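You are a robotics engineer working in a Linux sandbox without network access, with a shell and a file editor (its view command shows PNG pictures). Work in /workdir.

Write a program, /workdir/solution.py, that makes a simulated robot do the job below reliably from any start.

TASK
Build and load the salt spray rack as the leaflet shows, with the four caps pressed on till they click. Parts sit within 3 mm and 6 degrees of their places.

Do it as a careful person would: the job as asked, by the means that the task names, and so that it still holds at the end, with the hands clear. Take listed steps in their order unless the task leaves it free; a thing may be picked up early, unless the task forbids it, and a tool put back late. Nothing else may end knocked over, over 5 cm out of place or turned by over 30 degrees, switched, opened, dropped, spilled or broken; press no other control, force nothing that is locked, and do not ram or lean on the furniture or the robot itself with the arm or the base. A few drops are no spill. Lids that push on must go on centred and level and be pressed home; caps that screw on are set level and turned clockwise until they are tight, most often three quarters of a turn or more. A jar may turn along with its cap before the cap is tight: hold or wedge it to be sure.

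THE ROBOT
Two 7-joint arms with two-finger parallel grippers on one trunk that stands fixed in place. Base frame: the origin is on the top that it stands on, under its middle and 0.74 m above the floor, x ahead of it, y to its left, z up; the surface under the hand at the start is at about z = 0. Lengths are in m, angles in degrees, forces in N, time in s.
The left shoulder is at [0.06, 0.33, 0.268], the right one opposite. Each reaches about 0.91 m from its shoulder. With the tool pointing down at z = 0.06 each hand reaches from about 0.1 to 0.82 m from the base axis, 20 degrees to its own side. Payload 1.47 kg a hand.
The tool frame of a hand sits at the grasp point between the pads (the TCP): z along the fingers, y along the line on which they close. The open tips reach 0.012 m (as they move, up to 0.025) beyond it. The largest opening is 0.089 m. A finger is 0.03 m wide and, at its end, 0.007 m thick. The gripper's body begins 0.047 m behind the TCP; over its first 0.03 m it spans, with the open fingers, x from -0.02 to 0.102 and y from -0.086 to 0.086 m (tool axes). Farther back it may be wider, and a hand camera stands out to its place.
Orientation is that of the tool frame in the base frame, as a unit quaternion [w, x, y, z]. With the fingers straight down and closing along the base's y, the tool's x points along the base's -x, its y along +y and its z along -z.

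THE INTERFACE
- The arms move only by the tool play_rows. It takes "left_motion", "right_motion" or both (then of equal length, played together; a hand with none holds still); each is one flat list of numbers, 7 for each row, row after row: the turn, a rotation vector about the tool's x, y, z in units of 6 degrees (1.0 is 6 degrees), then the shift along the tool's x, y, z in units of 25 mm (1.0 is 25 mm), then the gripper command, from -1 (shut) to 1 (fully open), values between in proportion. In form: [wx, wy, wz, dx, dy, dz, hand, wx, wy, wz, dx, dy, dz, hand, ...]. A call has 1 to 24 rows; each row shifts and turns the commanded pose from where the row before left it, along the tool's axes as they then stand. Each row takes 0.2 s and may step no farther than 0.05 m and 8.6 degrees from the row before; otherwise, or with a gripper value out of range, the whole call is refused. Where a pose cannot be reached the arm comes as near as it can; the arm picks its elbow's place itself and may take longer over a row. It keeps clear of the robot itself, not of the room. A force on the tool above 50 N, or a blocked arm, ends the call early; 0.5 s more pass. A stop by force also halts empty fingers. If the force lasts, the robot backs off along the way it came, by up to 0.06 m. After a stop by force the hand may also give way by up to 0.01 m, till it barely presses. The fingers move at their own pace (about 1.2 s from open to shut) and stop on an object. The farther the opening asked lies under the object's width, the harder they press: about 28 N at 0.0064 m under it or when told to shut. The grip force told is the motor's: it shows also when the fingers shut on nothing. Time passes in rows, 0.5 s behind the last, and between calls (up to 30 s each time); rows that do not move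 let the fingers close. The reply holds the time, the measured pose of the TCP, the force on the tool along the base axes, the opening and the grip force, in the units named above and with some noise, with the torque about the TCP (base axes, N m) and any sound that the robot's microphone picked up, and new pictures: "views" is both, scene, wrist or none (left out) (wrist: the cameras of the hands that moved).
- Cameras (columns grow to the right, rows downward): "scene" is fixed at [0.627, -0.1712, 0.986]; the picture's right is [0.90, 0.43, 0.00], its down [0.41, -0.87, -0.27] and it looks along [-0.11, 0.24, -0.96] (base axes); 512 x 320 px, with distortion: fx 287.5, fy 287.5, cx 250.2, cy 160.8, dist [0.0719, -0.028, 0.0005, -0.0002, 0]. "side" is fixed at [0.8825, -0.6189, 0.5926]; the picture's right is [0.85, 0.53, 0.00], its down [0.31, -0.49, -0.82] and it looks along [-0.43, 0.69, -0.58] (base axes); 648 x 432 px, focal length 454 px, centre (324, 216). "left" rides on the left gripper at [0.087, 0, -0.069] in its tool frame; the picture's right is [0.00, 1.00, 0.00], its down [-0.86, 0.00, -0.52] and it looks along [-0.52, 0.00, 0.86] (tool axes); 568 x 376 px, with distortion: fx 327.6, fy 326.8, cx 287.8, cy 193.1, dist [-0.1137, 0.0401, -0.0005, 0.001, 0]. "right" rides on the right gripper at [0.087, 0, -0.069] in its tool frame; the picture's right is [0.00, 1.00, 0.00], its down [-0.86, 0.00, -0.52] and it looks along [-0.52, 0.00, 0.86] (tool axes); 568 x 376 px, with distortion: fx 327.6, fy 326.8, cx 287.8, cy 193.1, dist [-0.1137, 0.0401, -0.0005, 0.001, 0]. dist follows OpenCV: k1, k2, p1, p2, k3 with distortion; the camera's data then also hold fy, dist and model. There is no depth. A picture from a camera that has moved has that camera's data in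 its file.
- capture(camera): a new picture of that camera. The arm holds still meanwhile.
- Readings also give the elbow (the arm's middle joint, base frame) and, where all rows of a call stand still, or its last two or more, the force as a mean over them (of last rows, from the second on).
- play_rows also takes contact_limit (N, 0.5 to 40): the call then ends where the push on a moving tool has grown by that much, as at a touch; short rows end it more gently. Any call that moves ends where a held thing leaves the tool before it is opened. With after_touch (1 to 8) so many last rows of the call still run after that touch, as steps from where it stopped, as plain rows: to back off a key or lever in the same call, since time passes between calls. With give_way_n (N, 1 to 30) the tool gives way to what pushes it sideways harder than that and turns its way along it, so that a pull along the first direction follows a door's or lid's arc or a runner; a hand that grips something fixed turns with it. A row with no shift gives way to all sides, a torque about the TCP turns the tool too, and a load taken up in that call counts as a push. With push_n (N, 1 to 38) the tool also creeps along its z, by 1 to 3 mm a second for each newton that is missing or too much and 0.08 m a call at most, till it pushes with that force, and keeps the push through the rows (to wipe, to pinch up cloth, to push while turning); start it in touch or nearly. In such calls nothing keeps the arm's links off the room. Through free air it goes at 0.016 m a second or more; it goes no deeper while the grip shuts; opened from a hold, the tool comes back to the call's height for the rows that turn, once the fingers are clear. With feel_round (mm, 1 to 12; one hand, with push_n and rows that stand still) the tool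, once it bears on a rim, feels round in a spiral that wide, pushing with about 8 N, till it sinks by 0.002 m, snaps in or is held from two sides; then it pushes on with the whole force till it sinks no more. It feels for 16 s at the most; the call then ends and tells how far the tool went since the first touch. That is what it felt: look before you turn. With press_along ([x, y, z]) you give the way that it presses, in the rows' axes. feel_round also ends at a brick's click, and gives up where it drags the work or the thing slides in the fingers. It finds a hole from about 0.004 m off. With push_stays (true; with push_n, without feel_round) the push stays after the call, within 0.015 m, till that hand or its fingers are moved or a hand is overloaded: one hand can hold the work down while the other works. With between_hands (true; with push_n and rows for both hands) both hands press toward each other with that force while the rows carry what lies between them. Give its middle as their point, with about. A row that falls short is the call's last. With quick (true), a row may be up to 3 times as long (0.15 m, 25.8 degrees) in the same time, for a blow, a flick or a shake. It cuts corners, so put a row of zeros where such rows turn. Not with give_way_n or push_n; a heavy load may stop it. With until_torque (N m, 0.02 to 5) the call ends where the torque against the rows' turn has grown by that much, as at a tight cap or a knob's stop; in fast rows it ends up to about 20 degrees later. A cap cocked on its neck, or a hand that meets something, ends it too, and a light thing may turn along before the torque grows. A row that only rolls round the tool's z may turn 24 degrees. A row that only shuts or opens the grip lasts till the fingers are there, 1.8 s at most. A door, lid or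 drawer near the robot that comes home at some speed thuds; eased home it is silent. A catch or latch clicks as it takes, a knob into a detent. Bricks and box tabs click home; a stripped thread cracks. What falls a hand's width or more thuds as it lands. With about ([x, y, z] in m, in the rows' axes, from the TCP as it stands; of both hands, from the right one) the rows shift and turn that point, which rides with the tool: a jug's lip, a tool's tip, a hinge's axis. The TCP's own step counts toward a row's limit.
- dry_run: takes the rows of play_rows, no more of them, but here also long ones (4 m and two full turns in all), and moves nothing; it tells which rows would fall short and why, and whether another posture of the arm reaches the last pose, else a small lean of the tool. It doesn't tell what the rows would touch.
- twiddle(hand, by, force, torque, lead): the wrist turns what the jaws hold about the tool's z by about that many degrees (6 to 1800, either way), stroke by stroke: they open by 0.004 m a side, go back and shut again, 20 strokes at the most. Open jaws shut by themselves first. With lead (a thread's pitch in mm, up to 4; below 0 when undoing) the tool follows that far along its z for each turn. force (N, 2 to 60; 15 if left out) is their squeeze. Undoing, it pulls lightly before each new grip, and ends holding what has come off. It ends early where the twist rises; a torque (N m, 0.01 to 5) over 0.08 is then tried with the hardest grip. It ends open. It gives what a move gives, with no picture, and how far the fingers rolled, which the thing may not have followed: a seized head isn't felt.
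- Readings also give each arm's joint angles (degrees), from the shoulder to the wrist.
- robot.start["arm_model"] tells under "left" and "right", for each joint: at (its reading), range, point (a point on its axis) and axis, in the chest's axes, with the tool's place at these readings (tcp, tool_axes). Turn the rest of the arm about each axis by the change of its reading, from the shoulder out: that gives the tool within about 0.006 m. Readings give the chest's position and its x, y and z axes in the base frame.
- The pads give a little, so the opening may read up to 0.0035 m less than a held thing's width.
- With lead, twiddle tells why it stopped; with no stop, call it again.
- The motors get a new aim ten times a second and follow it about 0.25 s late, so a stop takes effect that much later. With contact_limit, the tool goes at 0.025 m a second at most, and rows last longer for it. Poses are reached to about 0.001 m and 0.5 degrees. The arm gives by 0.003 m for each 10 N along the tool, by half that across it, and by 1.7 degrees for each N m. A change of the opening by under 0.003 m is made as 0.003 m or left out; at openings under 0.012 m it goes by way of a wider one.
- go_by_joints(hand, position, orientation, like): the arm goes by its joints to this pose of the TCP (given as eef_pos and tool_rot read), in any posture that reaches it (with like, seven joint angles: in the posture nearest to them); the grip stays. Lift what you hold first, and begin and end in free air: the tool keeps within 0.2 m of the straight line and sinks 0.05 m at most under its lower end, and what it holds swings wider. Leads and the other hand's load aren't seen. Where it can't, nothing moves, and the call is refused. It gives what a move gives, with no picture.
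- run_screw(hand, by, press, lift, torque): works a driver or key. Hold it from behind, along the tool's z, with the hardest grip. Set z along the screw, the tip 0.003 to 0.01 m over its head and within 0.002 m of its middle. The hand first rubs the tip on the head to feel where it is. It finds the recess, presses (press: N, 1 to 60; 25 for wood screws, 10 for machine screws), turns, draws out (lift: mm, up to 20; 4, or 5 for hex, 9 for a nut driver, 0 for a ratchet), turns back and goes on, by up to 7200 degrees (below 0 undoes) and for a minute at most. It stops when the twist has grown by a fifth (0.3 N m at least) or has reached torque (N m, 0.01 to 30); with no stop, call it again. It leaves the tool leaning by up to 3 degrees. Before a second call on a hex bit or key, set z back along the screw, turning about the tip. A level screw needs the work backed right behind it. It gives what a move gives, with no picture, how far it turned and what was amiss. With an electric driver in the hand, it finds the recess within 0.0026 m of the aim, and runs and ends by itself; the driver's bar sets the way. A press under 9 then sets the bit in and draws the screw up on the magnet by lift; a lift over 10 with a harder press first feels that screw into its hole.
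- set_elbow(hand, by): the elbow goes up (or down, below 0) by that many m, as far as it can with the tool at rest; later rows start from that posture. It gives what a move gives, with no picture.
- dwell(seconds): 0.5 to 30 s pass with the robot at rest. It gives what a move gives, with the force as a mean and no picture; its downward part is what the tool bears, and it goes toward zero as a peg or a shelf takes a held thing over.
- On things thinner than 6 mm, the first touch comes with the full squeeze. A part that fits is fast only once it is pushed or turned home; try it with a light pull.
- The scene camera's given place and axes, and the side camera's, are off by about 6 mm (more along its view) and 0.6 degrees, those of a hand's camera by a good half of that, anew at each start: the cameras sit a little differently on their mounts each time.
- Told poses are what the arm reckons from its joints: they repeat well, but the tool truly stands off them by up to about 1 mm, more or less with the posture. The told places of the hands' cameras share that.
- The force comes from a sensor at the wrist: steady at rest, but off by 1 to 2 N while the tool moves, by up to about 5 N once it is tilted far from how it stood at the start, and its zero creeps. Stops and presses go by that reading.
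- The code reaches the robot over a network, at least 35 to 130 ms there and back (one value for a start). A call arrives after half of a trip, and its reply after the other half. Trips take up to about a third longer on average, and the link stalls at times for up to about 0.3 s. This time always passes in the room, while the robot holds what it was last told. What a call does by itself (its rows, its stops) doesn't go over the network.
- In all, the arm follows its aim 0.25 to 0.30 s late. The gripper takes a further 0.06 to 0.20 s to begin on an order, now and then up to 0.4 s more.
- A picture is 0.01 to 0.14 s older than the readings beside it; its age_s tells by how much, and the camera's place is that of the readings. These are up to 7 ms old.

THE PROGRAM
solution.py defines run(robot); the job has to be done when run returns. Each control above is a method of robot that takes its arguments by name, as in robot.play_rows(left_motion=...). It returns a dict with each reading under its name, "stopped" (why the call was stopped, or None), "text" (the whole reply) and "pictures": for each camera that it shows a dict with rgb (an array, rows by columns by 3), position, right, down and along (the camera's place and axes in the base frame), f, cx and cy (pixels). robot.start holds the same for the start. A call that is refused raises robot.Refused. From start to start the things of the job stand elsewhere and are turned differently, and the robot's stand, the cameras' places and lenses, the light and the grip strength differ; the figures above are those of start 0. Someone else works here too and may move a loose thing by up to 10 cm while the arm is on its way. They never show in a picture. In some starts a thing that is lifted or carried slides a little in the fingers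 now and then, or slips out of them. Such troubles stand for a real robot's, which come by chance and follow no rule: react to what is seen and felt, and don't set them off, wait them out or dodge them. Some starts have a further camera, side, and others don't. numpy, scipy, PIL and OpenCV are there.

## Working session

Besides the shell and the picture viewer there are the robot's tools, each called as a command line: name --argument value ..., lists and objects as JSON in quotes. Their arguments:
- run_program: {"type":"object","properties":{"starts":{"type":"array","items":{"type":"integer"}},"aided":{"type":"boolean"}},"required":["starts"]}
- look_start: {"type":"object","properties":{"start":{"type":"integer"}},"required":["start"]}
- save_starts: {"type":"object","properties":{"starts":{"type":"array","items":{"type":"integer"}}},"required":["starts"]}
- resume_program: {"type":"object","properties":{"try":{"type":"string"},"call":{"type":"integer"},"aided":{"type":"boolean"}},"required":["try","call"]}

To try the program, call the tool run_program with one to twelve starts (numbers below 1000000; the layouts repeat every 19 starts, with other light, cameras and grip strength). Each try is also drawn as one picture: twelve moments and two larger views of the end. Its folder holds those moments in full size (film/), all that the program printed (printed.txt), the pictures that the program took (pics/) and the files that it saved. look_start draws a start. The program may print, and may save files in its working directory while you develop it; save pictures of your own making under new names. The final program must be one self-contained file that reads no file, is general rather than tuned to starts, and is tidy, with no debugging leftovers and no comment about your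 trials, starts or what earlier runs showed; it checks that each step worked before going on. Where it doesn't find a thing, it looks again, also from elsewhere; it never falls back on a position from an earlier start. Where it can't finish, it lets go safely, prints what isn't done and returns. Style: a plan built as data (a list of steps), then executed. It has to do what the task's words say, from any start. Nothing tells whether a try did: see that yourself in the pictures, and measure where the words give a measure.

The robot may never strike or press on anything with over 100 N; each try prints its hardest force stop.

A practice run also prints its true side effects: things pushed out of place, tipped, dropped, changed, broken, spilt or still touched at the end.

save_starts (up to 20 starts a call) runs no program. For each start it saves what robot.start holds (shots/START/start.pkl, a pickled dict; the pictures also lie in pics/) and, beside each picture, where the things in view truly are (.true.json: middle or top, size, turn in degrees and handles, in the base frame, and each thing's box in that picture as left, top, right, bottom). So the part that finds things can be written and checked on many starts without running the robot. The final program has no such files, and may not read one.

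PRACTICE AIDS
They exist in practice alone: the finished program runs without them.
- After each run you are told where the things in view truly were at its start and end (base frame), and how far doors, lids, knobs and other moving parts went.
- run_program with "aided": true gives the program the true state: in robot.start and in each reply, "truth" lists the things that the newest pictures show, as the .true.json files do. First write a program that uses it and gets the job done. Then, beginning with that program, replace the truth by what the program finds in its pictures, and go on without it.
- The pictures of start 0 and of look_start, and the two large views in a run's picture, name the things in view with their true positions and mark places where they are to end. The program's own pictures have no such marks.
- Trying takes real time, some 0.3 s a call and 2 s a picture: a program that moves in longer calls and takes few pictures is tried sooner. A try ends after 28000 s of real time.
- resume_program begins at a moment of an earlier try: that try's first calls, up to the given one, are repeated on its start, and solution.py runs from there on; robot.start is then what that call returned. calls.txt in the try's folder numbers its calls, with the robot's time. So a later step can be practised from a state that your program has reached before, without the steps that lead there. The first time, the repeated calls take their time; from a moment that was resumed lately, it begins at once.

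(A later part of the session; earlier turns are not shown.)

```bash
cd /workdir && ls && cat build.sh && cat dev.py && wc -l src/*
```

```text
build.sh
dev.py
pics
runs
shots
solution.py
src
start0
tmp
#!/bin/sh
# ./build.sh [out]   dev build into solution.py;  ./build.sh final  -> clean solution.py
cd /workdir && cat src/[a-z]_*.py > tmp/sol.py
if [ "$1" = final ]; then cp tmp/sol.py solution.py; elif [ -z "$1" ]; then cat tmp/sol.py dev.py > solution.py; fi


# ---- DEV logging (not part of the final program)
import time as _time, traceback as _tb, json as _json
np.set_printoptions(precision=1, suppress=True, linewidth=250)
_S = {'log': None, 'rd': None, 'calls': 0, 'pics': 0, 'depth': 0, 'events': []}
def _log(*a):
    if _S['log'] is None: _S['log'] = open('log.txt', 'w')
    print(f"{_S['calls']:4d}", ' ' * _S['depth'], *a, file=_S['log'], flush=True)
def _f(x):
    if isinstance(x, Thing): return f"{x.kind.name}{x.position * 1e3} t{angle(x.axis, Z):.0f} s{x.score:.2f}"
    if isinstance(x, Arm): return x.name
    if isinstance(x, Step): return x.text
    if isinstance(x, Kind): return x.name
    if isinstance(x, np.ndarray) and x.shape == (4, 4): return f"P{x[:3, 3] * 1e3}"
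    if isinstance(x, np.ndarray) and x.shape == (3,): return f"{x * 1e3}"
    if isinstance(x, Grasp): return f"{x.role}/{x.lean}"
    if isinstance(x, View): return f"v{x.n}"
    if isinstance(x, (list, tuple)): return '[' + ', '.join(_f(y) for y in x[:5]) + ']' if not (x and isinstance(x[0], (int, float)) and len(x) > 4) else ''
    if isinstance(x, (float, np.floating)): return f"{x:.4g}"
    return '' if callable(x) or x is None else str(x)[:90]
def _wrap(cls, name, after=None):
    orig = getattr(cls, name)
    def w(self, *a, **k):
        _log('>', name, *[_f(x) for x in a]); _S['depth'] += 1
        try:
            r = orig(self, *a, **k)
        except Trouble as e:
            _S['depth'] -= 1
            if not hasattr(e, 'logged'): e.logged = 1; _log('!!', name, e); _S['events'].append(f"{_S['calls']}:{str(e)[:44]}")
            raise
        _S['depth'] -= 1
        extra = after(self, *a) if after else ''
        if r is not None or extra: _log('<', name, _f(r), extra)
        return r
    setattr(cls, name, w)
for _n in ('survey', 'hunt', 'attempt', 'take', 'set_down', 'hand_over', 'insert', 'press', 'press_home', 'verify', 'inspect', 'mend', 'aim'): _wrap(Builder, _n)
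_wrap(Builder, 'calibrate', lambda s, a, v: f"{a.camera.error[:3] * 1e3} {np.round(np.degrees(a.camera.error[3:]), 2).tolist()} {_f(s.bench.base)}")
_wrap(Builder, 'examine', lambda s, t: _f(t))
def _after(cls, name, fn):
    orig = getattr(cls, name)
    def w(self, *a, **k):
        r = orig(self, *a, **k); m = fn(self, r, *a, **k)
        if m: _log(name, m)
        return r
    setattr(cls, name, w)
_after(Builder, 'find_fixture', lambda s, r, *a: _f(r))
_after(Builder, 'sight', lambda s, r, step, v: f"{step.text} {_f(v)} {_f(r[0])} off {(r[0].position - s.bench.seat(step)[:3, 3]) * 1e3}")
_after(Builder, 'travel', lambda s, r, arm, goal, alone=True: '' if r else f"NO WAY {arm.name} {_f(goal)}")
_after(Builder, 'close_on', lambda s, r, arm, t, g: f"{r} {arm.name} {_f(g)} w{arm.opening * 1e3:.1f} F{arm.read('grasp_force')} off{difference(arm.measured, t.pose @ g.pose)[:3] * 1e3} tw{arm.twist(arm.at):.0f}")
_after(Bench, 'adopt', lambda s, r, kind, *a: ' | '.join(_f(t) for t in s.loose if t.kind is kind) or kind.name + ' none')
_after(Bench, 'chart_mat', lambda s, r, v: f"{_f(s.mat)} {np.ptp(s.mat.kind.vertices, axis=0) * 1e3} clutter {len(s.clutter)}")
_after(Bench, 'track', lambda s, r, t, v, slack, reaches=0, frame=np.eye(4): f"{t.kind.name} {_f(v)} d{frame[:3, :3].T @ (r.position - t.position) * 1e3} r{np.degrees(frame[:3, :3].T @ t.pose[:3, :3] @ difference(t.pose, r.pose)[3:])} s{r.score:.2f}")
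_after(Arm, 'hone', lambda s, r, goal: f"{(s.measured - goal)[:3, 3] * 1e3} {np.degrees(difference(goal, s.measured)[3:])}")
_look = Arm.look
def _look2(self):
    v = _look(self); v.n = _S['calls']; _S['pics'] += 1
    _json.dump({'error': self.camera.error.tolist(), 'gains': self.camera.gains.tolist(), 'mount': self.mount.tolist(), 'opening': self.opening,
                'held': self.held and [self.held.kind.name, self.held.pose.tolist()],
                'things': [[t.kind.name, t.pose.tolist()] for t in _S['b'].bench.things]}, open(f"state_{v.n:03d}.json", 'w'))
    return v
Arm.look = _look2
_init = Builder.__init__
def _init2(self, robot): _init(self, robot); _S['b'] = self
Builder.__init__ = _init2
class _Robot:
    def __init__(self, r): self._r = r; self.start = r.start; self.Refused = r.Refused
    def __getattr__(self, n):
        def call(**k):
            _S['calls'] += 1
            try: r = getattr(self._r, n)(**k)
            except self.Refused as e: _log('REFUSED', n, e); raise
            h = 'left' if 'left_motion' in k else 'right'
            if n == 'dry_run' and 'fall short' in r['text']: _log('dry', r['text'][:230].replace('\n', ' '))
            if n == 'play_rows' and (r['stopped'] or 'contact_limit' in k or r.get('heard') or np.abs(r[h + '_ft_force']).max() > 6):
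                _log('  .', h[0], np.array(r[h + '_eef_pos']) * 1e3, 'F', r[h + '_ft_force'], 'w', r[h + '_opening'], r.get('heard') or '', (r['stopped'] or '')[:50])
            if 't' in r: _S['t'] = r['t']
            return r
        return call
_run = run
def run(robot):
    t0 = _time.time()
    try: _run(_Robot(robot))
    except Exception: _log(_tb.format_exc()); print(_tb.format_exc()[-600:])
    print(f"calls {_S['calls']} pics {_S['pics']} t {_S.get('t')} real {_time.time() - t0:.0f}", _S['events'][:12])
  135 src/a_geometry.py
  189 src/b_parts.py
  305 src/c_vision.py
  149 src/d_arm.py
   93 src/e_bench.py
  194 src/f_job.py
  350 src/g_build.py
 1415 total
```

```bash
cd /workdir && cat src/a_geometry.py src/b_parts.py
```

```text
"""Builds and loads the salt spray rack with two arms and their hand cameras.

PLAN lists the leaflet's steps. For each of them the part is found, taken,
stood upright if need be, put in and checked. Lengths are in m, angles in
degrees, and a pose is a 4 x 4 matrix in the robot's base frame.
"""
from dataclasses import dataclass, field
from itertools import combinations, compress, islice, product

import cv2
import numpy as np
from numpy.linalg import inv, norm
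from scipy.spatial import cKDTree
from scipy.spatial.transform import Rotation

# ------------------------------------------------------------------ geometry

X, Y, Z = np.eye(3)


def pose(position=(0, 0, 0), rotation=np.eye(3)):
    result = np.eye(4)
    result[:3, :3], result[:3, 3] = rotation, position
    return result


def shift(x=0.0, y=0.0, z=0.0):
    return pose((x, y, z))


def turn(axis, degrees):
    return pose(rotation=Rotation.from_rotvec(np.radians(degrees) * axis).as_matrix())


def apply(transform, points):
    return points @ transform[:3, :3].T + transform[:3, 3]


def unit(vector):
    return vector / np.maximum(norm(vector, axis=-1, keepdims=True), 1e-12)


def angle(a, b):
    return np.degrees(np.arccos(np.clip(unit(a) @ unit(b), -1, 1)))


def rotation_vector(transform):
    return Rotation.from_matrix(transform[:3, :3]).as_rotvec()


def nudged(transform, step):
    """The pose moved by a shift and a rotation vector, both in its own axes."""
    return transform @ pose(step[:3], Rotation.from_rotvec(step[3:]).as_matrix())


def difference(a, b):
    """The step that nudges pose a into pose b."""
    relative = inv(a) @ b
    return np.r_[relative[:3, 3], rotation_vector(relative)]


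def swing(a, b):
    """The least rotation that brings direction a onto direction b."""
    return turn(unit(np.cross(a, b)), angle(a, b))


def ramp(value, low, high):
    return np.clip((value - low) / (high - low), 0, 1)


class Prism:
    """A convex solid between two heights, with a polygon for its section."""

    def __init__(self, corners, bottom, top):
        self.corners, self.bottom, self.top = np.array(corners, float), bottom, top
        self.vertices = np.array([(*c, z) for z in {bottom, top} for c in self.corners])
        along = unit(np.roll(self.corners, -1, 0) - self.corners)
        self.normals = np.c_[along[:, 1], -along[:, 0]]
        self.offsets = (self.normals * self.corners).sum(1)

    def distance(self, points):
        """How far points lie outside it; below zero inside."""
        across = (points[:, :2] @ self.normals.T - self.offsets).max(1)
        upright = np.maximum(self.bottom - points[:, 2], points[:, 2] - self.top)
        outside = np.hypot(np.maximum(across, 0), np.maximum(upright, 0))
        return outside + np.minimum(np.maximum(across, upright), 0)

    def probes(self, grow):
        """A few points on each face of the solid, once it is grown or shrunk by that much."""
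        middle = np.r_[self.corners.mean(0), (self.bottom + self.top) / 2]
        half = np.maximum(np.ptp(self.vertices, axis=0) / 2 + grow, 0)
        if len(self.corners) == 4:
            faces = [np.roll((side, a, b), axis) for axis in range(3)
                     for side, a, b in product((-1, 1), (-0.6, 0, 0.6), (-0.5, 0.5))]
        else:
            ring = rod(2, 0, 0, sides=8).corners
            faces = [(*c, z) for c in ring for z in (-0.6, 0, 0.6)] + [(*c / 2, z) for c in ring[::2] for z in (-1, 1)]
        return middle + half * faces


def block(x0, x1, y0, y1, bottom, top):
    return Prism([(x0, y0), (x1, y0), (x1, y1), (x0, y1)], bottom, top)


def slab(width, length, bottom, top):
    return block(-width / 2, width / 2, -length / 2, length / 2, bottom, top)


def rod(diameter, bottom, top, sides=24, at=(0, 0)):
    round_about = np.arange(sides) * 2 * np.pi / sides
    return Prism(diameter / 2 * np.c_[np.cos(round_about), np.sin(round_about)] + at, bottom, top)


def distance(solids, points):
    return np.min([solid.distance(points) for solid in solids], axis=0)


def skin(solids, spacing=0.004):
    """Points strewn evenly over the solids' surface."""
    vertices = np.vstack([solid.vertices for solid in solids])
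    low, size = vertices.min(0) - 0.001, np.ptp(vertices, axis=0) + 0.002
    points = low + size * (np.arange(40000)[:, None] * (0.819173, 0.671044, 0.549700) % 1)
    on_surface = abs(distance(solids, points)) < 0.001
    area = on_surface.mean() * size.prod() / 0.002
    return points[on_surface][:int(np.clip(area / spacing ** 2, 200, 2500))]


def lattice(area, step, height):
    """Points in rows and columns between two corners."""
    return np.stack(np.meshgrid(*(np.arange(a, b, step) for a, b in zip(*area)), [height]), -1)[:, :, 0]


def around(point, reach):
    return point[:2] - reach, point[:2] + reach


# ---------------------------------------------------------------------- hand

HAND = [block(-0.022, 0.024, -0.053, 0.053, -0.085, -0.047), block(-0.040, 0.040, -0.053, 0.053, -0.160, -0.085),
        block(-0.058, 0, -0.018, 0.018, -0.122, -0.082), block(0, 0.113, -0.017, 0.017, -0.125, -0.066),
        rod(0.100, -0.300, -0.160, sides=8)]
WIDEST = 0.0888


def finger_reach(opening):
    """How far the finger tips stand beyond the TCP."""
    return np.interp(opening, (0.022, 0.033, 0.045, 0.060, WIDEST), (0.0247, 0.0242, 0.0235, 0.0222, 0.012))


def fingers(opening):
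    """Both fingers with their knuckles, as solids in the tool frame."""
    tip, inner = finger_reach(opening), opening / 2
    spans = [(0.015, inner + 0.008, tip - 0.006, tip), (0.015, inner + 0.016, tip - 0.055, tip - 0.006),
             (0.019, 0.054 + 0.8 * inner, -0.075, tip - 0.055)]
    return [block(-half, half, *sorted((side * inner, side * outer)), low, high)
            for half, outer, low, high in spans for side in (-1, 1)]


@dataclass(eq=False)
class Grasp:
    """A hold on a part: "top" can build it in, "foot" leaves the top to the other hand, "spare" only shifts it."""
    role: str
    pose: np.ndarray        # of the tool, in the part's frame
    width: float
    lean: float


def grasps(role, tips, approach, closing, width, period):
    """The holds with the finger tips at a point, for each turn of the part and each lean of the hand."""
    upright = pose(tips, np.c_[np.cross(closing, approach), closing, approach])
    flips = (0,) if approach[2] else (0, 180)
    return [Grasp(role, turn(Z, spin) @ upright @ turn(Z, flip) @ turn(Y, lean) @ shift(z=-finger_reach(width)), width, lean)
            for spin, flip, lean in product(range(0, 360, period), flips, (0, -12, 12, -24, 24))]


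# --------------------------------------------------------------------- parts

MAT_TOP = 0.010
BASE_TOP = 0.034
SUPPORTS = (0.0, MAT_TOP, 0.018, 0.028, BASE_TOP)
POST_HOLES = [(x, y) for x in (-0.045, 0.045) for y in (-0.095, 0.095)]
ON_ITS_SIDE = turn(Y, 90)
UPSIDE_DOWN = turn(X, 180)

# Mixes of red, green and blue that are higher inside an outline than outside.
ANY, LIGHT, DARK, STEELY = (0, 0, 0), (0.4, 0.3, 0.3), (-0.4, -0.3, -0.3), (0, 0, 1)
BLUE, NOT_BLUE, ORANGE, YELLOW = (-1, 0, 1), (1, 0, -1), (1, -1, 0), (0, 1, -1)


class Rest:
    """A way to lie or stand: the pose over the support, the range of its turns and what shows of it."""

    def __init__(self, where, period, colour, solids, grid=0.003):
        self.pose, self.period, self.colour, self.grid = where, period, colour, grid
        self.inside = apply(where, np.vstack([solid.probes(-0.8 * grid) for solid in solids]))
        beside = np.vstack([solid.probes(1.3 * grid) for solid in solids])
        self.outside = apply(where, beside[distance(solids, beside) > grid / 2])


@dataclass(eq=False)
class Kind:
    """A sort of thing, in a frame at its middle whose z is up once it is built in."""
    name: str
    tint: tuple
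    solids: list
    rests: list = field(default_factory=list)
    marks: list = field(default_factory=list)      # flat shapes on its top, each with its tint
    grasps: list = field(default_factory=list)
    period: int = 180                              # a turn about z after which it fits again
    depth: float = 0.0                             # how far it sinks from the first touch to its seat

    def __post_init__(self):
        self.skin = skin(self.solids)
        self.vertices = np.vstack([solid.vertices for solid in self.solids])


@dataclass(eq=False)
class Thing:
    kind: Kind
    pose: np.ndarray
    score: float = 0.0

    @property
    def position(self):
        return self.pose[:3, 3]

    @property
    def axis(self):
        return self.pose[:3, 2]

    @property
    def foot(self):
        return apply(self.pose, self.kind.vertices)[:, 2].min()

    def distance(self, points):
        return distance(self.kind.solids, apply(inv(self.pose), points))

    def overlaps(self, other):
        return other.distance(apply(self.pose, self.kind.skin[:200] * 0.8)).min() < -0.001


def base_kind():
    solids = [slab(0.130, 0.240, -0.012, 0.012)]
    holes = [(rod(0.0125, 0.012, 0.012, at=at), DARK) for at in POST_HOLES]
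    return Kind("base", ANY, solids, [Rest(shift(z=0.012), 180, "grey", solids, 0.008)], holes)


def leaflet_kind():
    rest = Rest(shift(z=0.132) @ turn(Y, -29.5), 40, "paper", [slab(0.004, 0.420, -0.150, 0)], 0.012)
    return Kind("leaflet", LIGHT, [slab(0.004, 0.420, -0.150, 0.150)], [rest])


def coupon_kind():
    """Its faces mirror what is around, so a standing one is known by its bright top edge."""
    solids, edge = [slab(0.003, 0.050, -0.035, 0.035)], slab(0.003, 0.050, 0.035, 0.035)
    rests = [Rest(shift(z=0.035), 180, "streak", [edge], 0.002),
             Rest(shift(z=0.0015) @ ON_ITS_SIDE, 180, "grey", solids, 0.004)]
    holds = grasps("top", 0.010 * Z, -Z, X, 0.003, 180) + grasps("foot", (0.001, 0, -0.012), X, Y, 0.050, 180)
    return Kind("coupon", ANY, solids, rests, [(edge, STEELY)], holds, 180, 0.014)


def post_kind():
    solids = [rod(0.012, -0.048, -0.034), rod(0.022, -0.034, 0.026), rod(0.012, 0.026, 0.048)]
    rests = [Rest(shift(z=0.048), 0, "white", solids), Rest(shift(z=0.011) @ ON_ITS_SIDE, 360, "white", solids)]
    holds = grasps("top", 0.005 * Z, -Z, Y, 0.022, 15) + grasps("foot", (0.006, 0, -0.018), X, Y, 0.022, 15)
    return Kind("post", ANY, solids, rests, [(rod(0.012, 0.048, 0.048), LIGHT)], holds, 15, 0.014)


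def rail_kind():
    solids = [slab(0.034, 0.230, -0.005, 0.005)]
    holes = [(rod(size, 0.005, 0.005, at=(0, side * y)), NOT_BLUE)
             for size, y in ((0.013, 0.095), (0.0175, 0.045)) for side in (-1, 1)]
    rests = [Rest(where, 180, "blue", solids, 0.005) for where in (shift(z=0.005), shift(z=0.017) @ ON_ITS_SIDE)]
    holds = grasps("top", -0.004 * Z, -Z, X, 0.034, 180) + grasps("foot", (0.008, 0.04, 0), X, Z, 0.010, 180)
    return Kind("rail", BLUE, solids, rests, holes, holds, 180, 0.022)


def cap_kind():
    solids = [rod(0.022, -0.0085, 0.0085)]
    rests = [Rest(shift(z=0.0085), 0, "orange", solids), Rest(shift(z=0.011) @ ON_ITS_SIDE, 180, "orange", solids)]
    holds = (grasps("top", -0.001 * Z, -Z, Y, 0.022, 15) + grasps("foot", -0.002 * Z, Z, Y, 0.022, 15)
             + grasps("foot", (0.007, 0, -0.017), X, Y, 0.022, 15) + grasps("spare", 0.007 * X, X, Z, 0.017, 90))
    return Kind("cap", ORANGE, solids, rests, [], holds, 15, 0.012)


def bolt_kind(colour, tint):
    solids = [rod(0.016, -0.030, 0.020), rod(0.0277, 0.020, 0.030, sides=6)]
    rests = [Rest(shift(z=0.030), 60, colour, solids), Rest(shift(z=0.030) @ UPSIDE_DOWN, 60, colour, solids),
             Rest(shift(z=0.0102) @ turn(Y, 85) @ turn(Z, 30), 360, colour, solids)]
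    holds = (grasps("top", 0.018 * Z, -Z, Y, 0.024, 60) + grasps("foot", -0.005 * Z, Z, Y, 0.016, 30)
             + grasps("foot", (0.005, 0, -0.007), X, Y, 0.016, 15))
    return Kind(colour + " bolt", tint, solids, rests, [], holds, 60, 0.050)


BASE, LEAFLET, COUPON, POST, RAIL, CAP = base_kind(), leaflet_kind(), coupon_kind(), post_kind(), rail_kind(), cap_kind()
BLACK_BOLT, YELLOW_BOLT = bolt_kind("black", DARK), bolt_kind("yellow", YELLOW)


# ---------------------------------------------------------------------- plan

@dataclass(frozen=True)
class Step:
    """A part and the place of its middle, measured from the middle of the base's top."""
    text: str
    kind: Kind
    place: tuple


def where_on_rack(x, y):
    return f"{'near' if x < 0 else 'far'} {'right' if y < 0 else 'left'}"


PLAN = [
    Step("coupon into the slot", COUPON, (0, 0, 0.035)),
    *(Step(f"{where_on_rack(x, y)} post into the base", POST, (x, y, 0.034)) for x, y in POST_HOLES),
    Step("near rail onto its posts", RAIL, (-0.045, 0, 0.065)),
    Step("far rail onto its posts", RAIL, (0.045, 0, 0.065)),
    *(Step(f"{where_on_rack(x, y)} cap pressed on", CAP, (x, y, 0.0785)) for x, y in POST_HOLES),
    Step("black bolt into the near rail", BLACK_BOLT, (-0.045, -0.045, 0.050)),
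    Step("yellow bolt into the near rail", YELLOW_BOLT, (-0.045, 0.045, 0.050)),
    Step("yellow bolt into the far rail", YELLOW_BOLT, (0.045, -0.045, 0.050)),
    Step("black bolt into the far rail", BLACK_BOLT, (0.045, 0.045, 0.050)),
]
```

```bash
cd /workdir && cat src/c_vision.py
```

```text
# -------------------------------------------------------------------- vision

def camera_pose(picture):
    return pose(picture["position"], np.array([picture[axis] for axis in ("right", "down", "along")]).T)


class Camera:
    """What is known about a hand camera beyond what the robot tells."""

    def __init__(self):
        self.error = np.zeros(6)
        self.gains = np.ones(3, np.float32)


class View:
    """One picture of a hand camera."""

    def __init__(self, picture, camera, mount, opening):
        self.camera, self.lens = camera, picture
        self.told = camera_pose(picture)
        self.tool = self.told @ inv(mount)
        self.raw = cv2.GaussianBlur(np.asarray(picture["rgb"], np.float32), (0, 0), 0.7)
        self.update()
        self.cover = np.ones(self.raw.shape[:2], np.float32)
        self.cover[3:-3, 3:-3] = -1
        for solid in fingers(opening):
            self.paint(apply(self.tool, solid.vertices), 1)
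        self.bare = self.cover.copy()

    def update(self):
        self.place()
        self.rgb = self.raw * self.camera.gains
        self.maps = {}

    def place(self):
        self.pose = nudged(self.told, self.camera.error)
        self.inverse = inv(self.pose)

    def flatten(self, points):
        """Points as tangents off the camera's axis, with their depths."""
        local = apply(self.inverse.astype(points.dtype), points)
        depth = np.maximum(local[..., 2], 0.005)
        return local[..., :2] / depth[..., None], depth

    def pixels(self, flat):
        k1, k2, p1, p2, _ = map(float, self.lens["dist"])
        x, y = flat[..., 0], flat[..., 1]
        r2 = np.minimum(x * x + y * y, 2)
        radial = 1 + (k1 + k2 * r2) * r2
        u = x * radial + 2 * p1 * x * y + p2 * (r2 + 2 * x * x)
        v = y * radial + 2 * p2 * x * y + p1 * (r2 + 2 * y * y)
        return np.stack([self.lens["f"] * u + self.lens["cx"], self.lens["fy"] * v + self.lens["cy"]], -1)

    def project(self, points):
        return self.pixels(self.flatten(points)[0])

    def paint(self, corners, height):
        """Notes that all below that height is hidden where the picture shows this solid."""
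        if len(corners) == 8:
            corners = np.vstack([np.linspace(a, b, 8) for a, b in combinations(corners, 2)])
        hull = cv2.convexHull(np.int32(np.clip(self.project(corners), -2000, 2000)))
        cv2.fillConvexPoly(self.cover, hull, height)
        cv2.polylines(self.cover, [hull], True, height, 5)

    def allow_for(self, things):
        """From now on, leaves out what these things may hide."""
        solids = [apply(thing.pose, solid.vertices) for thing in things for solid in thing.kind.solids]
        self.cover = np.full_like(self.bare, -1)
        for corners in sorted(solids, key=lambda corners: corners[:, 2].max()):
            self.paint(corners, corners[:, 2].max() - 0.002)
        self.cover = np.maximum(self.cover, self.bare)

    def lookup(self, image, pixels):
        column = np.clip(pixels[..., 0] + 0.5, 0, image.shape[1] - 1).astype(int)
        row = np.clip(pixels[..., 1] + 0.5, 0, image.shape[0] - 1).astype(int)
        return image[row, column]

    def sees(self, points):
        return self.lookup(self.cover, self.project(points)) < points[..., 2]

    def likeness(self, colour):
        """For each pixel, from 0 to 1, how well it has that colour."""
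        if colour not in self.maps:
            self.maps[colour] = colour_map(self.rgb, colour)
        return self.maps[colour]


def colour_map(rgb, colour):
    red, green, blue = cv2.split(rgb)
    level = np.maximum(np.maximum(red, green), blue) + 10
    redness, yellowness = (red - green) / level, (green - blue) / level
    neutral = ramp(redness, -0.07, -0.03) * ramp(redness, 0.15, 0.10) * ramp(yellowness, -0.14, -0.08)
    maps = {
        "blue": lambda: ramp(redness + yellowness, -0.14, -0.26),
        "orange": lambda: ramp(redness, 0.24, 0.32),
        "yellow": lambda: ramp(yellowness - 0.6 * np.maximum(redness, 0), 0.13, 0.20),
        "green": lambda: ramp(redness, -0.03, -0.06) * ramp(yellowness, 0.02, 0.05) * ramp(yellowness, 0.2, 0.16),
        "grey": lambda: ramp(abs(redness + yellowness), 0.16, 0.11) * ramp(yellowness - redness, 0.13, 0.08),
        "white": lambda: neutral * ramp(level, 90, 120) * (0.4 + 0.6 * ramp(yellowness + level / 5000, 0.04, 0.06)),
        "paper": lambda: cv2.morphologyEx(cv2.medianBlur(ramp(maps["white"](), 0.5, 0.8), 5), cv2.MORPH_CLOSE, np.ones((41, 41))),
        "black": lambda: np.maximum(neutral * ramp(level, 130, 90), ramp(level, 60, 45)),
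        "streak": lambda: ramp(cv2.morphologyEx(blue, cv2.MORPH_TOPHAT, np.ones((11, 11))), 8, 26)}
    return maps[colour]()


def agreement(colour, views, points):
    """How well the views agree that a point has that colour: one half where none shows it."""
    points = np.float32(points)
    votes, voters = np.full(points.shape[:-1], 0.4, np.float32), np.full(points.shape[:-1], 0.8, np.float32)
    for view in views:
        pixels = view.project(points)
        seen = view.lookup(view.cover, pixels) < points[..., 2]
        votes += seen * view.lookup(view.likeness(colour), pixels)
        voters += seen
    return votes / voters


def guesses(rest, views, area, support):
    """Poses, each with a rough score, in which a thing may rest this way on a support within an area."""
    spots = lattice(area, rest.grid, support).reshape(-1, 3)
    middle = rest.inside.mean(0)
    size = norm((rest.inside - middle)[:, :2], axis=1).max()
    ring = rod(2 * size + 0.015, *[rest.inside[:, 2].max()] * 2, sides=8).vertices
    here = agreement(rest.colour, views, spots + middle)
    spots, here = spots[here > 0.58], here[here > 0.58]
    contrast = here - agreement(rest.colour, views, spots[:, None] + ring).mean(1)
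    spots = spots[np.argsort(-contrast)[:min((contrast > 0.15).sum(), 1500)]]
    for yaw in np.arange(-rest.period / 2, rest.period / 2 + 0.1, np.clip(np.degrees(1.5 * rest.grid / size), 4, 15)):
        turned = turn(Z, yaw)
        likely = spots[agreement(rest.colour, views, spots[:, None] + apply(turned, rest.inside[::7])).mean(1) > 0.58]
        inside, outside = (agreement(rest.colour, views, likely[:, None] + apply(turned, probes)).mean(1)
                           for probes in (rest.inside, rest.outside))
        for score, spot in zip(inside - outside, likely):
            if score > 0.12:
                yield score, pose(spot) @ turned @ rest.pose


def search(kind, views, area, supports, count):
    """The likeliest sites of such things, each with the best guesses for the ways to rest there."""
    ranked = sorted(((score, where, rest, support) for rest, support in product(kind.rests, supports)
                     for score, where in guesses(rest, views, area, support)), key=lambda guess: -guess[0])
    for _ in range(count):
        if not ranked:
            return
        best, first, rest, _ = ranked[0]
        skins = np.vstack([apply(guess[1], kind.skin[:12]) for guess in ranked])
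        same = Thing(kind, first).distance(skins).reshape(-1, 12).mean(1) < 2.5 * rest.grid
        ways = {}
        for score, where, rest, support in compress(ranked, same):
            if score > 0.7 * best and len(ways) < 8:
                ways.setdefault((rest, support, round(angle(where[:3, 2], first[:3, 2]) / 60)), (rest, where))
        yield list(ways.values())
        ranked = list(compress(ranked, ~same))


def outline(thing, view, marks=True):
    """Points in sight on a thing's outline and around its marks, with their outward normals and tints."""
    kind, focal = thing.kind, view.lens["f"]
    facing = (view.pose[:3, 3] - thing.position) @ thing.axis > 0
    shapes = [(solid, kind.tint) for solid in kind.solids] + (kind.marks if marks and facing else [])
    hulls, loops, result = [], [], []
    for solid, _ in shapes:
        vertices = apply(thing.pose, solid.vertices)
        flat = view.flatten(vertices)[0] * focal
        order = cv2.convexHull(np.float32(flat), returnPoints=False).ravel()
        after = np.roll(order, -1)
        lengths = norm(flat[after] - flat[order], axis=1)
        normals = unit(flat[after] - flat[order])[:, ::-1] * (1, -1)
        ends = np.cumsum(lengths)
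        count = int(np.clip(ends[-1] / 2.5, 12, 100))
        stations = (np.arange(count) + 0.5) * ends[-1] / count
        side = np.searchsorted(ends, stations)
        share = ((ends[side] - stations) / lengths[side])[:, None]
        hulls.append((normals, (normals * flat[order]).sum(1)))
        loops.append((vertices[order[side]] * share + vertices[after[side]] * (1 - share), normals[side]))
    for index, (points, normals) in enumerate(loops):
        keep = view.sees(points)
        if index < len(kind.solids):
            flat = view.flatten(points)[0] * focal
            for sides, offsets in hulls[:index] + hulls[index + 1:]:
                keep &= (flat @ sides.T - offsets).max(1) > 1
        result.append((points[keep], normals[keep], np.tile(shapes[index][1], (keep.sum(), 1))))
    return [np.vstack(column) for column in zip(*result)]


def find_edges(thing, view, reach):
    """For the outline's points: how many pixels outward the picture has the edge, and how clear that is."""
    points, normals, tints = outline(thing, view)
    if not len(points):
        return points, normals, np.zeros(0), np.zeros(0)
    steps = np.arange(-reach - 1, reach + 1.01, 0.5)
    across = view.flatten(points)[0][:, None] + normals[:, None] * steps[:, None] / view.lens["f"]
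    profile = cv2.remap(view.rgb, np.float32(view.pixels(across)), None, cv2.INTER_CUBIC)
    slope = profile[:, :-2] - profile[:, 2:]
    strength = np.where(tints.any(1)[:, None], (slope * tints[:, None]).sum(2), norm(slope, axis=2) / np.sqrt(3))
    steps, rows = steps[2:-2], np.arange(len(points))
    before, here, after = strength[:, :-2], strength[:, 1:-1], strength[:, 2:]
    peaks = here * (here >= before) * (here > after) * np.exp(-(steps / reach) ** 2)
    best = peaks.argmax(1)
    before, here, after = before[rows, best], here[rows, best], after[rows, best]
    offsets = steps[best] + 0.25 * (after - before) / np.maximum(2 * here - before - after, 1e-6)
    clarity = ramp(here, 2, 8) * (peaks[rows, best] > 0)
    return points, normals, np.where(clarity > 0, offsets, 0), clarity


def sensitivity(frame, points, gradient):
    """How the offsets change as the points are carried along by a nudge of a frame."""
    return np.c_[gradient @ frame[:3, :3], np.cross(points - frame[:3, 3], gradient) @ frame[:3, :3]]


def stiffness(thing, slack, frame=np.eye(4)):
    """The weight of a thing's former pose, from its slack in mm and degrees along a frame's axes."""
    into = np.kron(np.eye(2), frame[:3, :3].T @ thing.pose[:3, :3])
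    return into.T @ np.diag((np.array(slack) * np.repeat((0.001, np.pi / 180), 3)) ** -2.0) @ into


def fit(things, views, slack, reaches=(5, 4, 3, 2, 2, 2), frame=np.eye(4), camera=None):
    """Draws the things' outlines onto the edges in the views; with a camera, also finds how that sits."""
    former = [(thing.pose, stiffness(thing, slack, frame)) for thing in things]
    size = 6 * len(things) + 6
    for reach in reaches:
        matrix, pull = np.zeros((size, size)), np.zeros(size)
        matrix[-6:, -6:] = np.diag(np.repeat((0.004, 0.008), 3) ** -2.0)
        if camera:
            pull[-6:] = -matrix[-6:, -6:] @ camera.error
        for index, (thing, (start, weight)) in enumerate(zip(things, former)):
            own = slice(6 * index, 6 * index + 6)
            matrix[own, own] += weight
            pull[own] -= weight @ difference(start, thing.pose)
            matched = total = 0
            for view in views:
                points, normals, offsets, clarity = find_edges(thing, view, reach)
                flat, depth = view.flatten(points)
                gradient = np.c_[normals, -(normals * flat).sum(1)] @ view.pose[:3, :3].T
                gradient *= view.lens["f"] / depth[:, None]
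                rows = np.zeros((len(points), size))
                rows[:, own] = sensitivity(thing.pose, points, gradient)
                if view.camera is camera:
                    rows[:, -6:] = -sensitivity(view.pose, points, gradient)
                trust = 0.5 * clarity / (1 + (offsets / (0.4 * reach)) ** 2)
                matrix += rows.T @ (rows * trust[:, None])
                pull += rows.T @ (trust * offsets)
                matched += (clarity * (abs(offsets) < 1.2)).sum()
                total += len(points)
            thing.score = matched / max(total, 20)
        step = np.linalg.solve(matrix, pull).reshape(-1, 6)
        for thing, own in zip(things, step):
            thing.pose = nudged(thing.pose, own)
        if camera:
            camera.error += step[-1]
            for view in views:
                view.place()


def spill(thing, colour, views):
    """How much of what lies just outside a thing's outline has that colour too."""
    samples = [0]
    for view in views:
        points, normals, _ = outline(thing, view, marks=False)
        beyond = view.pixels(view.flatten(points)[0] + 4 * normals / view.lens["f"])
        samples += list(view.lookup(view.likeness(colour), beyond))
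    return np.mean(samples)


RESTING = (5, 5, 1, 0.5, 0.5, 15)
LOOSE = (5, 5, 5, 10, 10, 15)


def settle(kind, rest, where, views, slack):
    """A guess drawn onto the pictures, scored by its edges and by its colour."""
    thing = Thing(kind, where)
    views = [view for view in views if view.sees(apply(where, kind.skin[:50])).any()]
    fit([thing], views, slack, np.linspace(2000 * rest.grid, 2, 7))
    inside = agreement(rest.colour, views, apply(thing.pose @ inv(rest.pose), rest.inside)).mean()
    thing.score *= ramp(inside - spill(thing, rest.colour, views), 0.1, 0.6) * (1 if len(views) > 1 else 0.5)
    return thing


def detect(kind, views, area, supports=SUPPORTS, count=3):
    """All that looks like this kind of thing within an area, the best likeness first."""
    found = []
    for ways in search(kind, views, area, supports, count):
        fits = [(settle(kind, rest, where, views, RESTING), rest) for rest, where in ways]
        thing, rest = max(fits, key=lambda pair: pair[0].score)
        leaning = settle(kind, rest, thing.pose, views, LOOSE)
        found.append(leaning if leaning.score > thing.score + 0.1 else thing)
    distinct = []
    for thing in sorted(found, key=lambda thing: -thing.score):
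        if all(other.distance(apply(thing.pose, kind.skin[:200])).min() > -0.001 for other in distinct):
            distinct.append(thing)
    return distinct


def mouth_side(cap, views):
    """Above zero if the views show a cap's dark mouth at its -z end, below zero if at the other."""
    verdict = 0
    for view, side in product(views, (-1, 1)):
        middle, rim = (apply(cap.pose, rod(size, *[0.0085 * side] * 2, sides=12).vertices) for size in (0.005, 0.017))
        facing = side * cap.axis @ unit(view.pose[:3, 3] - middle[0])
        if facing > 0.25 and view.sees(middle).all():
            dark, bright = (np.median(view.lookup(view.rgb[..., 0], view.project(ring))) for ring in (middle, rim))
            verdict -= side * facing ** 2 * np.clip(0.85 - dark / bright, -0.15, 0.15)
    return verdict
```

```bash
cd /workdir && cat src/d_arm.py src/e_bench.py
```

```text
# ---------------------------------------------------------------------- arms

UPPER_ARM, FOREARM, WRIST_OFFSET, TOOL_LENGTH = 0.2977, 0.3512, 0.076, 0.247
POINTING_DOWN = turn(X, 180)
SLANT = 25      # between the fingers and the line of sight to what is looked at


class Trouble(Exception):
    """Something went wrong that another look and another try may mend."""


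class Dropped(Trouble):
    pass


class Arm:
    """One arm with its hand and camera. The robot's rows are steps on from the pose in `at`."""

    def __init__(self, robot, name, readings):
        self.robot, self.name, self.readings = robot, name, readings
        self.shoulder = np.add(readings["chest position"], readings["arm_model"][name]["point"][0])
        self.side = np.sign(self.shoulder[1])
        self.at, self.asked = self.measured, WIDEST
        self.camera = Camera()
        self.mount = inv(self.at) @ camera_pose(readings["pictures"][name])
        self.home = pose((0.42, 0.50 * self.side, 0.36)) @ turn(Z, 20 * self.side) @ POINTING_DOWN
        self.held = self.grasp = self.rested = None      # the held thing has its pose in the tool frame
        self.heard = "None"

    def read(self, what):
        return np.array(self.readings[f"{self.name}_{what}"])

    @property
    def measured(self):
        return pose(self.read("eef_pos"), Rotation.from_quat(np.roll(self.read("tool_rot"), -1)).as_matrix())

    @property
    def opening(self):
        return float(self.read("opening"))

    @property
    def load(self):
        """The held thing, where it is now."""
        return Thing(self.held.kind, self.measured @ self.held.pose)

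    def outward(self, position, pointing=-Z):
        """The level direction from the shoulder to the wrist."""
        return unit((position - TOOL_LENGTH * pointing - self.shoulder) * (1, 1, 0))

    def untwisted(self, position, pointing):
        """The tool pose for which the last joint stands at about the middle of its range."""
        x, y, _ = self.outward(position, pointing)
        return pose(position) @ swing(-Z, pointing) @ turn(Z, np.degrees(np.arctan2(y, x))) @ POINTING_DOWN

    def twist(self, tool):
        return np.degrees(difference(self.untwisted(tool[:3, 3], tool[:3, 2]), tool)[5])

    def joints(self, tool):
        """Shoulder, elbow and wrist with the elbow up, and how far short of its full stretch the arm is."""
        pointing, outward = tool[:3, 2], self.outward(tool[:3, 3], tool[:3, 2])
        flange = tool[:3, 3] - TOOL_LENGTH * pointing
        along = unit(flange - self.shoulder) - 0.3 * Z
        wrist = flange - WRIST_OFFSET * unit(along - pointing * (along @ pointing))
        span = norm(wrist - self.shoulder)
        bend = np.arccos(np.clip((UPPER_ARM ** 2 + span ** 2 - FOREARM ** 2) / (2 * UPPER_ARM * span), -1, 1))
        rise = np.arcsin((wrist - self.shoulder)[2] / span) + bend
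        elbow = self.shoulder + UPPER_ARM * (np.cos(rise) * outward + np.sin(rise) * Z)
        return self.shoulder, elbow, wrist, UPPER_ARM + FOREARM - span

    def reaches(self, tool):
        return 0.012 < self.joints(tool)[3] < 0.5 and abs(self.twist(tool)) < 145

    def strain(self, tool):
        """How awkward a pose is, from 0 to about 1."""
        return ramp(self.joints(tool)[3], 0.06, 0.01) * 0.5 + ramp(abs(self.twist(tool)), 60, 145) * 0.5

    def path(self, start, goal, stride=0.04):
        """Poses from one to another, with the last joint turning the way that stays within its range."""
        twists = self.twist(start), self.twist(goal)
        turning = angle(start[:3, 2], goal[:3, 2]) + abs(twists[1] - twists[0])
        turning += angle(*(self.outward(end[:3, 3], end[:3, 2]) for end in (start, goal)))
        count = int(max(norm(goal[:3, 3] - start[:3, 3]) / stride, turning / 7)) + 1
        poses = []
        for share in np.arange(1, count) / count:
            blend = start + share * (goal - start)
            poses.append(self.untwisted(blend[:3, 3], unit(blend[:3, 2])) @ turn(Z, np.interp(share, (0, 1), twists)))
        return poses + [goal]

    def viewpoint(self, target, heading, away, lean=0, slant=SLANT):
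        """The tool pose that has the camera look at a spot, toward a heading and from that far away."""
        tool = turn(np.cross(self.outward(target), Z), lean) @ turn(Z, heading + 180) @ POINTING_DOWN
        return pose(target - apply(tool, self.mount[:3, 3] + away * apply(turn(Y, -slant), Z))) @ tool

    def rows(self, poses):
        steps = [difference(a, b) for a, b in zip([self.at] + poses, poses)]
        grip = np.clip(2 * self.asked / WIDEST - 1, -1, 1)
        return {f"{self.name}_motion": [float(number) for step in steps
                                        for number in (*np.degrees(step[3:]) / 6, *step[:3] / 0.025, grip)]}

    def can_follow(self, poses):
        stride = len(poses) // 24 + 1
        return "fall short" not in self.robot.dry_run(**self.rows(poses[::-stride][::-1]))["text"]

    def play(self, poses, **options):
        """Moves through the poses. Tells whether it got to the end without being stopped."""
        for first in range(0, len(poses), 24):
            batch = poses[first:first + 24]
            reply = self.robot.play_rows(**self.rows(batch), views="none", **options)
            self.readings.update(reply)
            self.heard = str(reply.get("heard"))
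            self.at = self.measured if reply["stopped"] else batch[-1]
            if self.held and ("left the tool" in str(reply["stopped"]) or self.opening < self.grasp.width * 0.4):
                raise Dropped(f"the {self.held.kind.name} left the fingers")
            if reply["stopped"]:
                return False
        return True

    def move(self, goal, stride=0.04, **options):
        return self.play(self.path(self.at, goal, stride), **options)

    def hone(self, goal):
        """Moves to a pose, then takes out what the readings still show it to be off by."""
        self.move(goal, 0.015)
        for _ in range(3):
            error = difference(self.measured, goal)
            if norm(error[:2]) < 0.00035 and abs(error[2]) < 0.001 and norm(error[3:]) < 0.004:
                break
            self.at = self.measured
            self.move(goal)

    def open(self, opening=WIDEST):
        self.held = None
        if opening != self.asked:
            self.asked = opening
            self.play([self.at])

    def shut(self):
        self.asked = 0
        self.play([self.at])
        self.play([self.at])

    def raise_elbow(self):
        if self.read("elbow")[2] < self.joints(self.at)[1][2] - 0.04:
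            self.readings.update(self.robot.set_elbow(hand=self.name, by=0.25))

    def look(self):
        return View(self.robot.capture(camera=self.name)["pictures"][self.name], self.camera, self.mount, self.opening)


# --------------------------------------------------------------------- bench

BENCH = (0.12, -0.60), (0.82, 0.56)
HAND_SKIN = skin(HAND + fingers(0.022))
FINGER_SKIN = skin(fingers(0.022)[:4], 0.002)


class Bench:
    """What is known to be where: the base, the leaflet, the board under the kit and the parts."""

    def __init__(self):
        self.base = self.leaflet = self.mat = None
        self.loose, self.built = [], {}
        self.clutter = np.zeros((0, 3))

    @property
    def things(self):
        return [thing for thing in (self.base, self.leaflet) if thing] + self.loose + list(self.built.values())

    def others(self, *things):
        return [other for other in self.things if other not in things]

    def seat(self, step):
        return self.base.pose @ shift(z=0.012) @ pose(step.place)

    def chart_mat(self, views):
        """Finds the green board, and takes whatever else stands on it for clutter to keep off."""
        spots = lattice(BENCH, 0.003, MAT_TOP)
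        green = agreement("green", views, spots)
        sure = cv2.morphologyEx(np.uint8(green > 0.7), cv2.MORPH_OPEN, np.ones((5, 5))) > 0
        if not sure.any():
            raise Trouble("the kit board is not in sight")
        middle, size, yaw = cv2.minAreaRect(np.float32(spots[sure][:, :2]))
        self.mat = Thing(Kind("board", ANY, [slab(*np.add(size, 0.004), -1, 1)]), shift(*middle) @ turn(Z, yaw))
        taken = spots[cv2.morphologyEx(np.uint8(green < 0.3), cv2.MORPH_OPEN, np.ones((2, 2))) > 0]
        taken = taken[self.mat.distance(taken) < -0.008]
        self.clutter = np.vstack([taken + height * Z for height in (0.005, 0.015, 0.025)])

    def floor(self, points):
        return np.where(self.mat.distance(points) < 0.002, MAT_TOP, 0) if self.mat else MAT_TOP

    def cloud(self, *without):
        """Points on everything that is in the way, but for these things."""
        clutter = self.clutter
        for thing in without:
            clutter = clutter[thing.distance(clutter) > 0.004]
        return np.vstack([clutter, -Z] + [apply(thing.pose, thing.kind.skin) for thing in self.others(*without)])

    def room(self, arm, tool, opening, cloud, held=None):
        """How much room the hand, what it holds and the arm have at a pose."""
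        local = apply(inv(tool), cloud)
        local = np.vstack([local[norm(local + 0.11 * Z, axis=1) < 0.23], Z])
        gaps = [distance(HAND + fingers(opening), local).min()]
        gaps.append(min(apply(tool, solid.vertices)[:, 2].min() for solid in HAND) - MAT_TOP)
        if held:
            gaps.append(held.distance(local).min())
        if self.leaflet:
            shoulder, elbow, wrist, _ = arm.joints(tool)
            links = np.vstack([np.linspace(shoulder, elbow, 10)[3:], np.linspace(elbow, wrist, 12)])
            gaps.append(self.leaflet.distance(links).min() - 0.055)
        return min(gaps)

    def tips_over_floor(self, tool, opening):
        tips = apply(tool, np.vstack([solid.vertices for solid in fingers(opening)]))
        return (tips[:, 2] - self.floor(tips)).min()

    def free_spots(self, arms, radius):
        """Bare places on the board, those first that both arms reach best."""
        spots = lattice(BENCH, 0.015, MAT_TOP).reshape(-1, 3)
        spots = spots[self.mat.distance(spots) < -radius]
        spots = spots[cKDTree(self.cloud()[:, :2]).query(spots[:, :2])[0] > radius]
        return spots[np.argsort(np.max([norm(spots - arm.shoulder, axis=1) for arm in arms], axis=0))]

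    def missing(self, kind):
        return sum(step.kind is kind for step in PLAN) - sum(thing.kind is kind for thing in self.things)

    def adopt(self, kind, views, area, supports=SUPPORTS):
        """Looks through the views for the parts of a kind that are not accounted for."""
        for view in views:
            view.allow_for(self.things)
        for thing in detect(kind, views, area, supports, 2 * self.missing(kind) + 2):
            if self.missing(kind) and thing.score > 0.3 and not any(map(thing.overlaps, self.things)):
                self.loose.append(thing)

    def track(self, thing, views, slack, reaches=(7, 5, 4, 3, 2, 2), frame=np.eye(4)):
        """A thing as the views show it near where it was, with how well they do."""
        for view in views:
            view.allow_for(self.others(thing))
        seen = Thing(thing.kind, thing.pose)
        fit([seen], views, slack, reaches, frame)
        return seen
```

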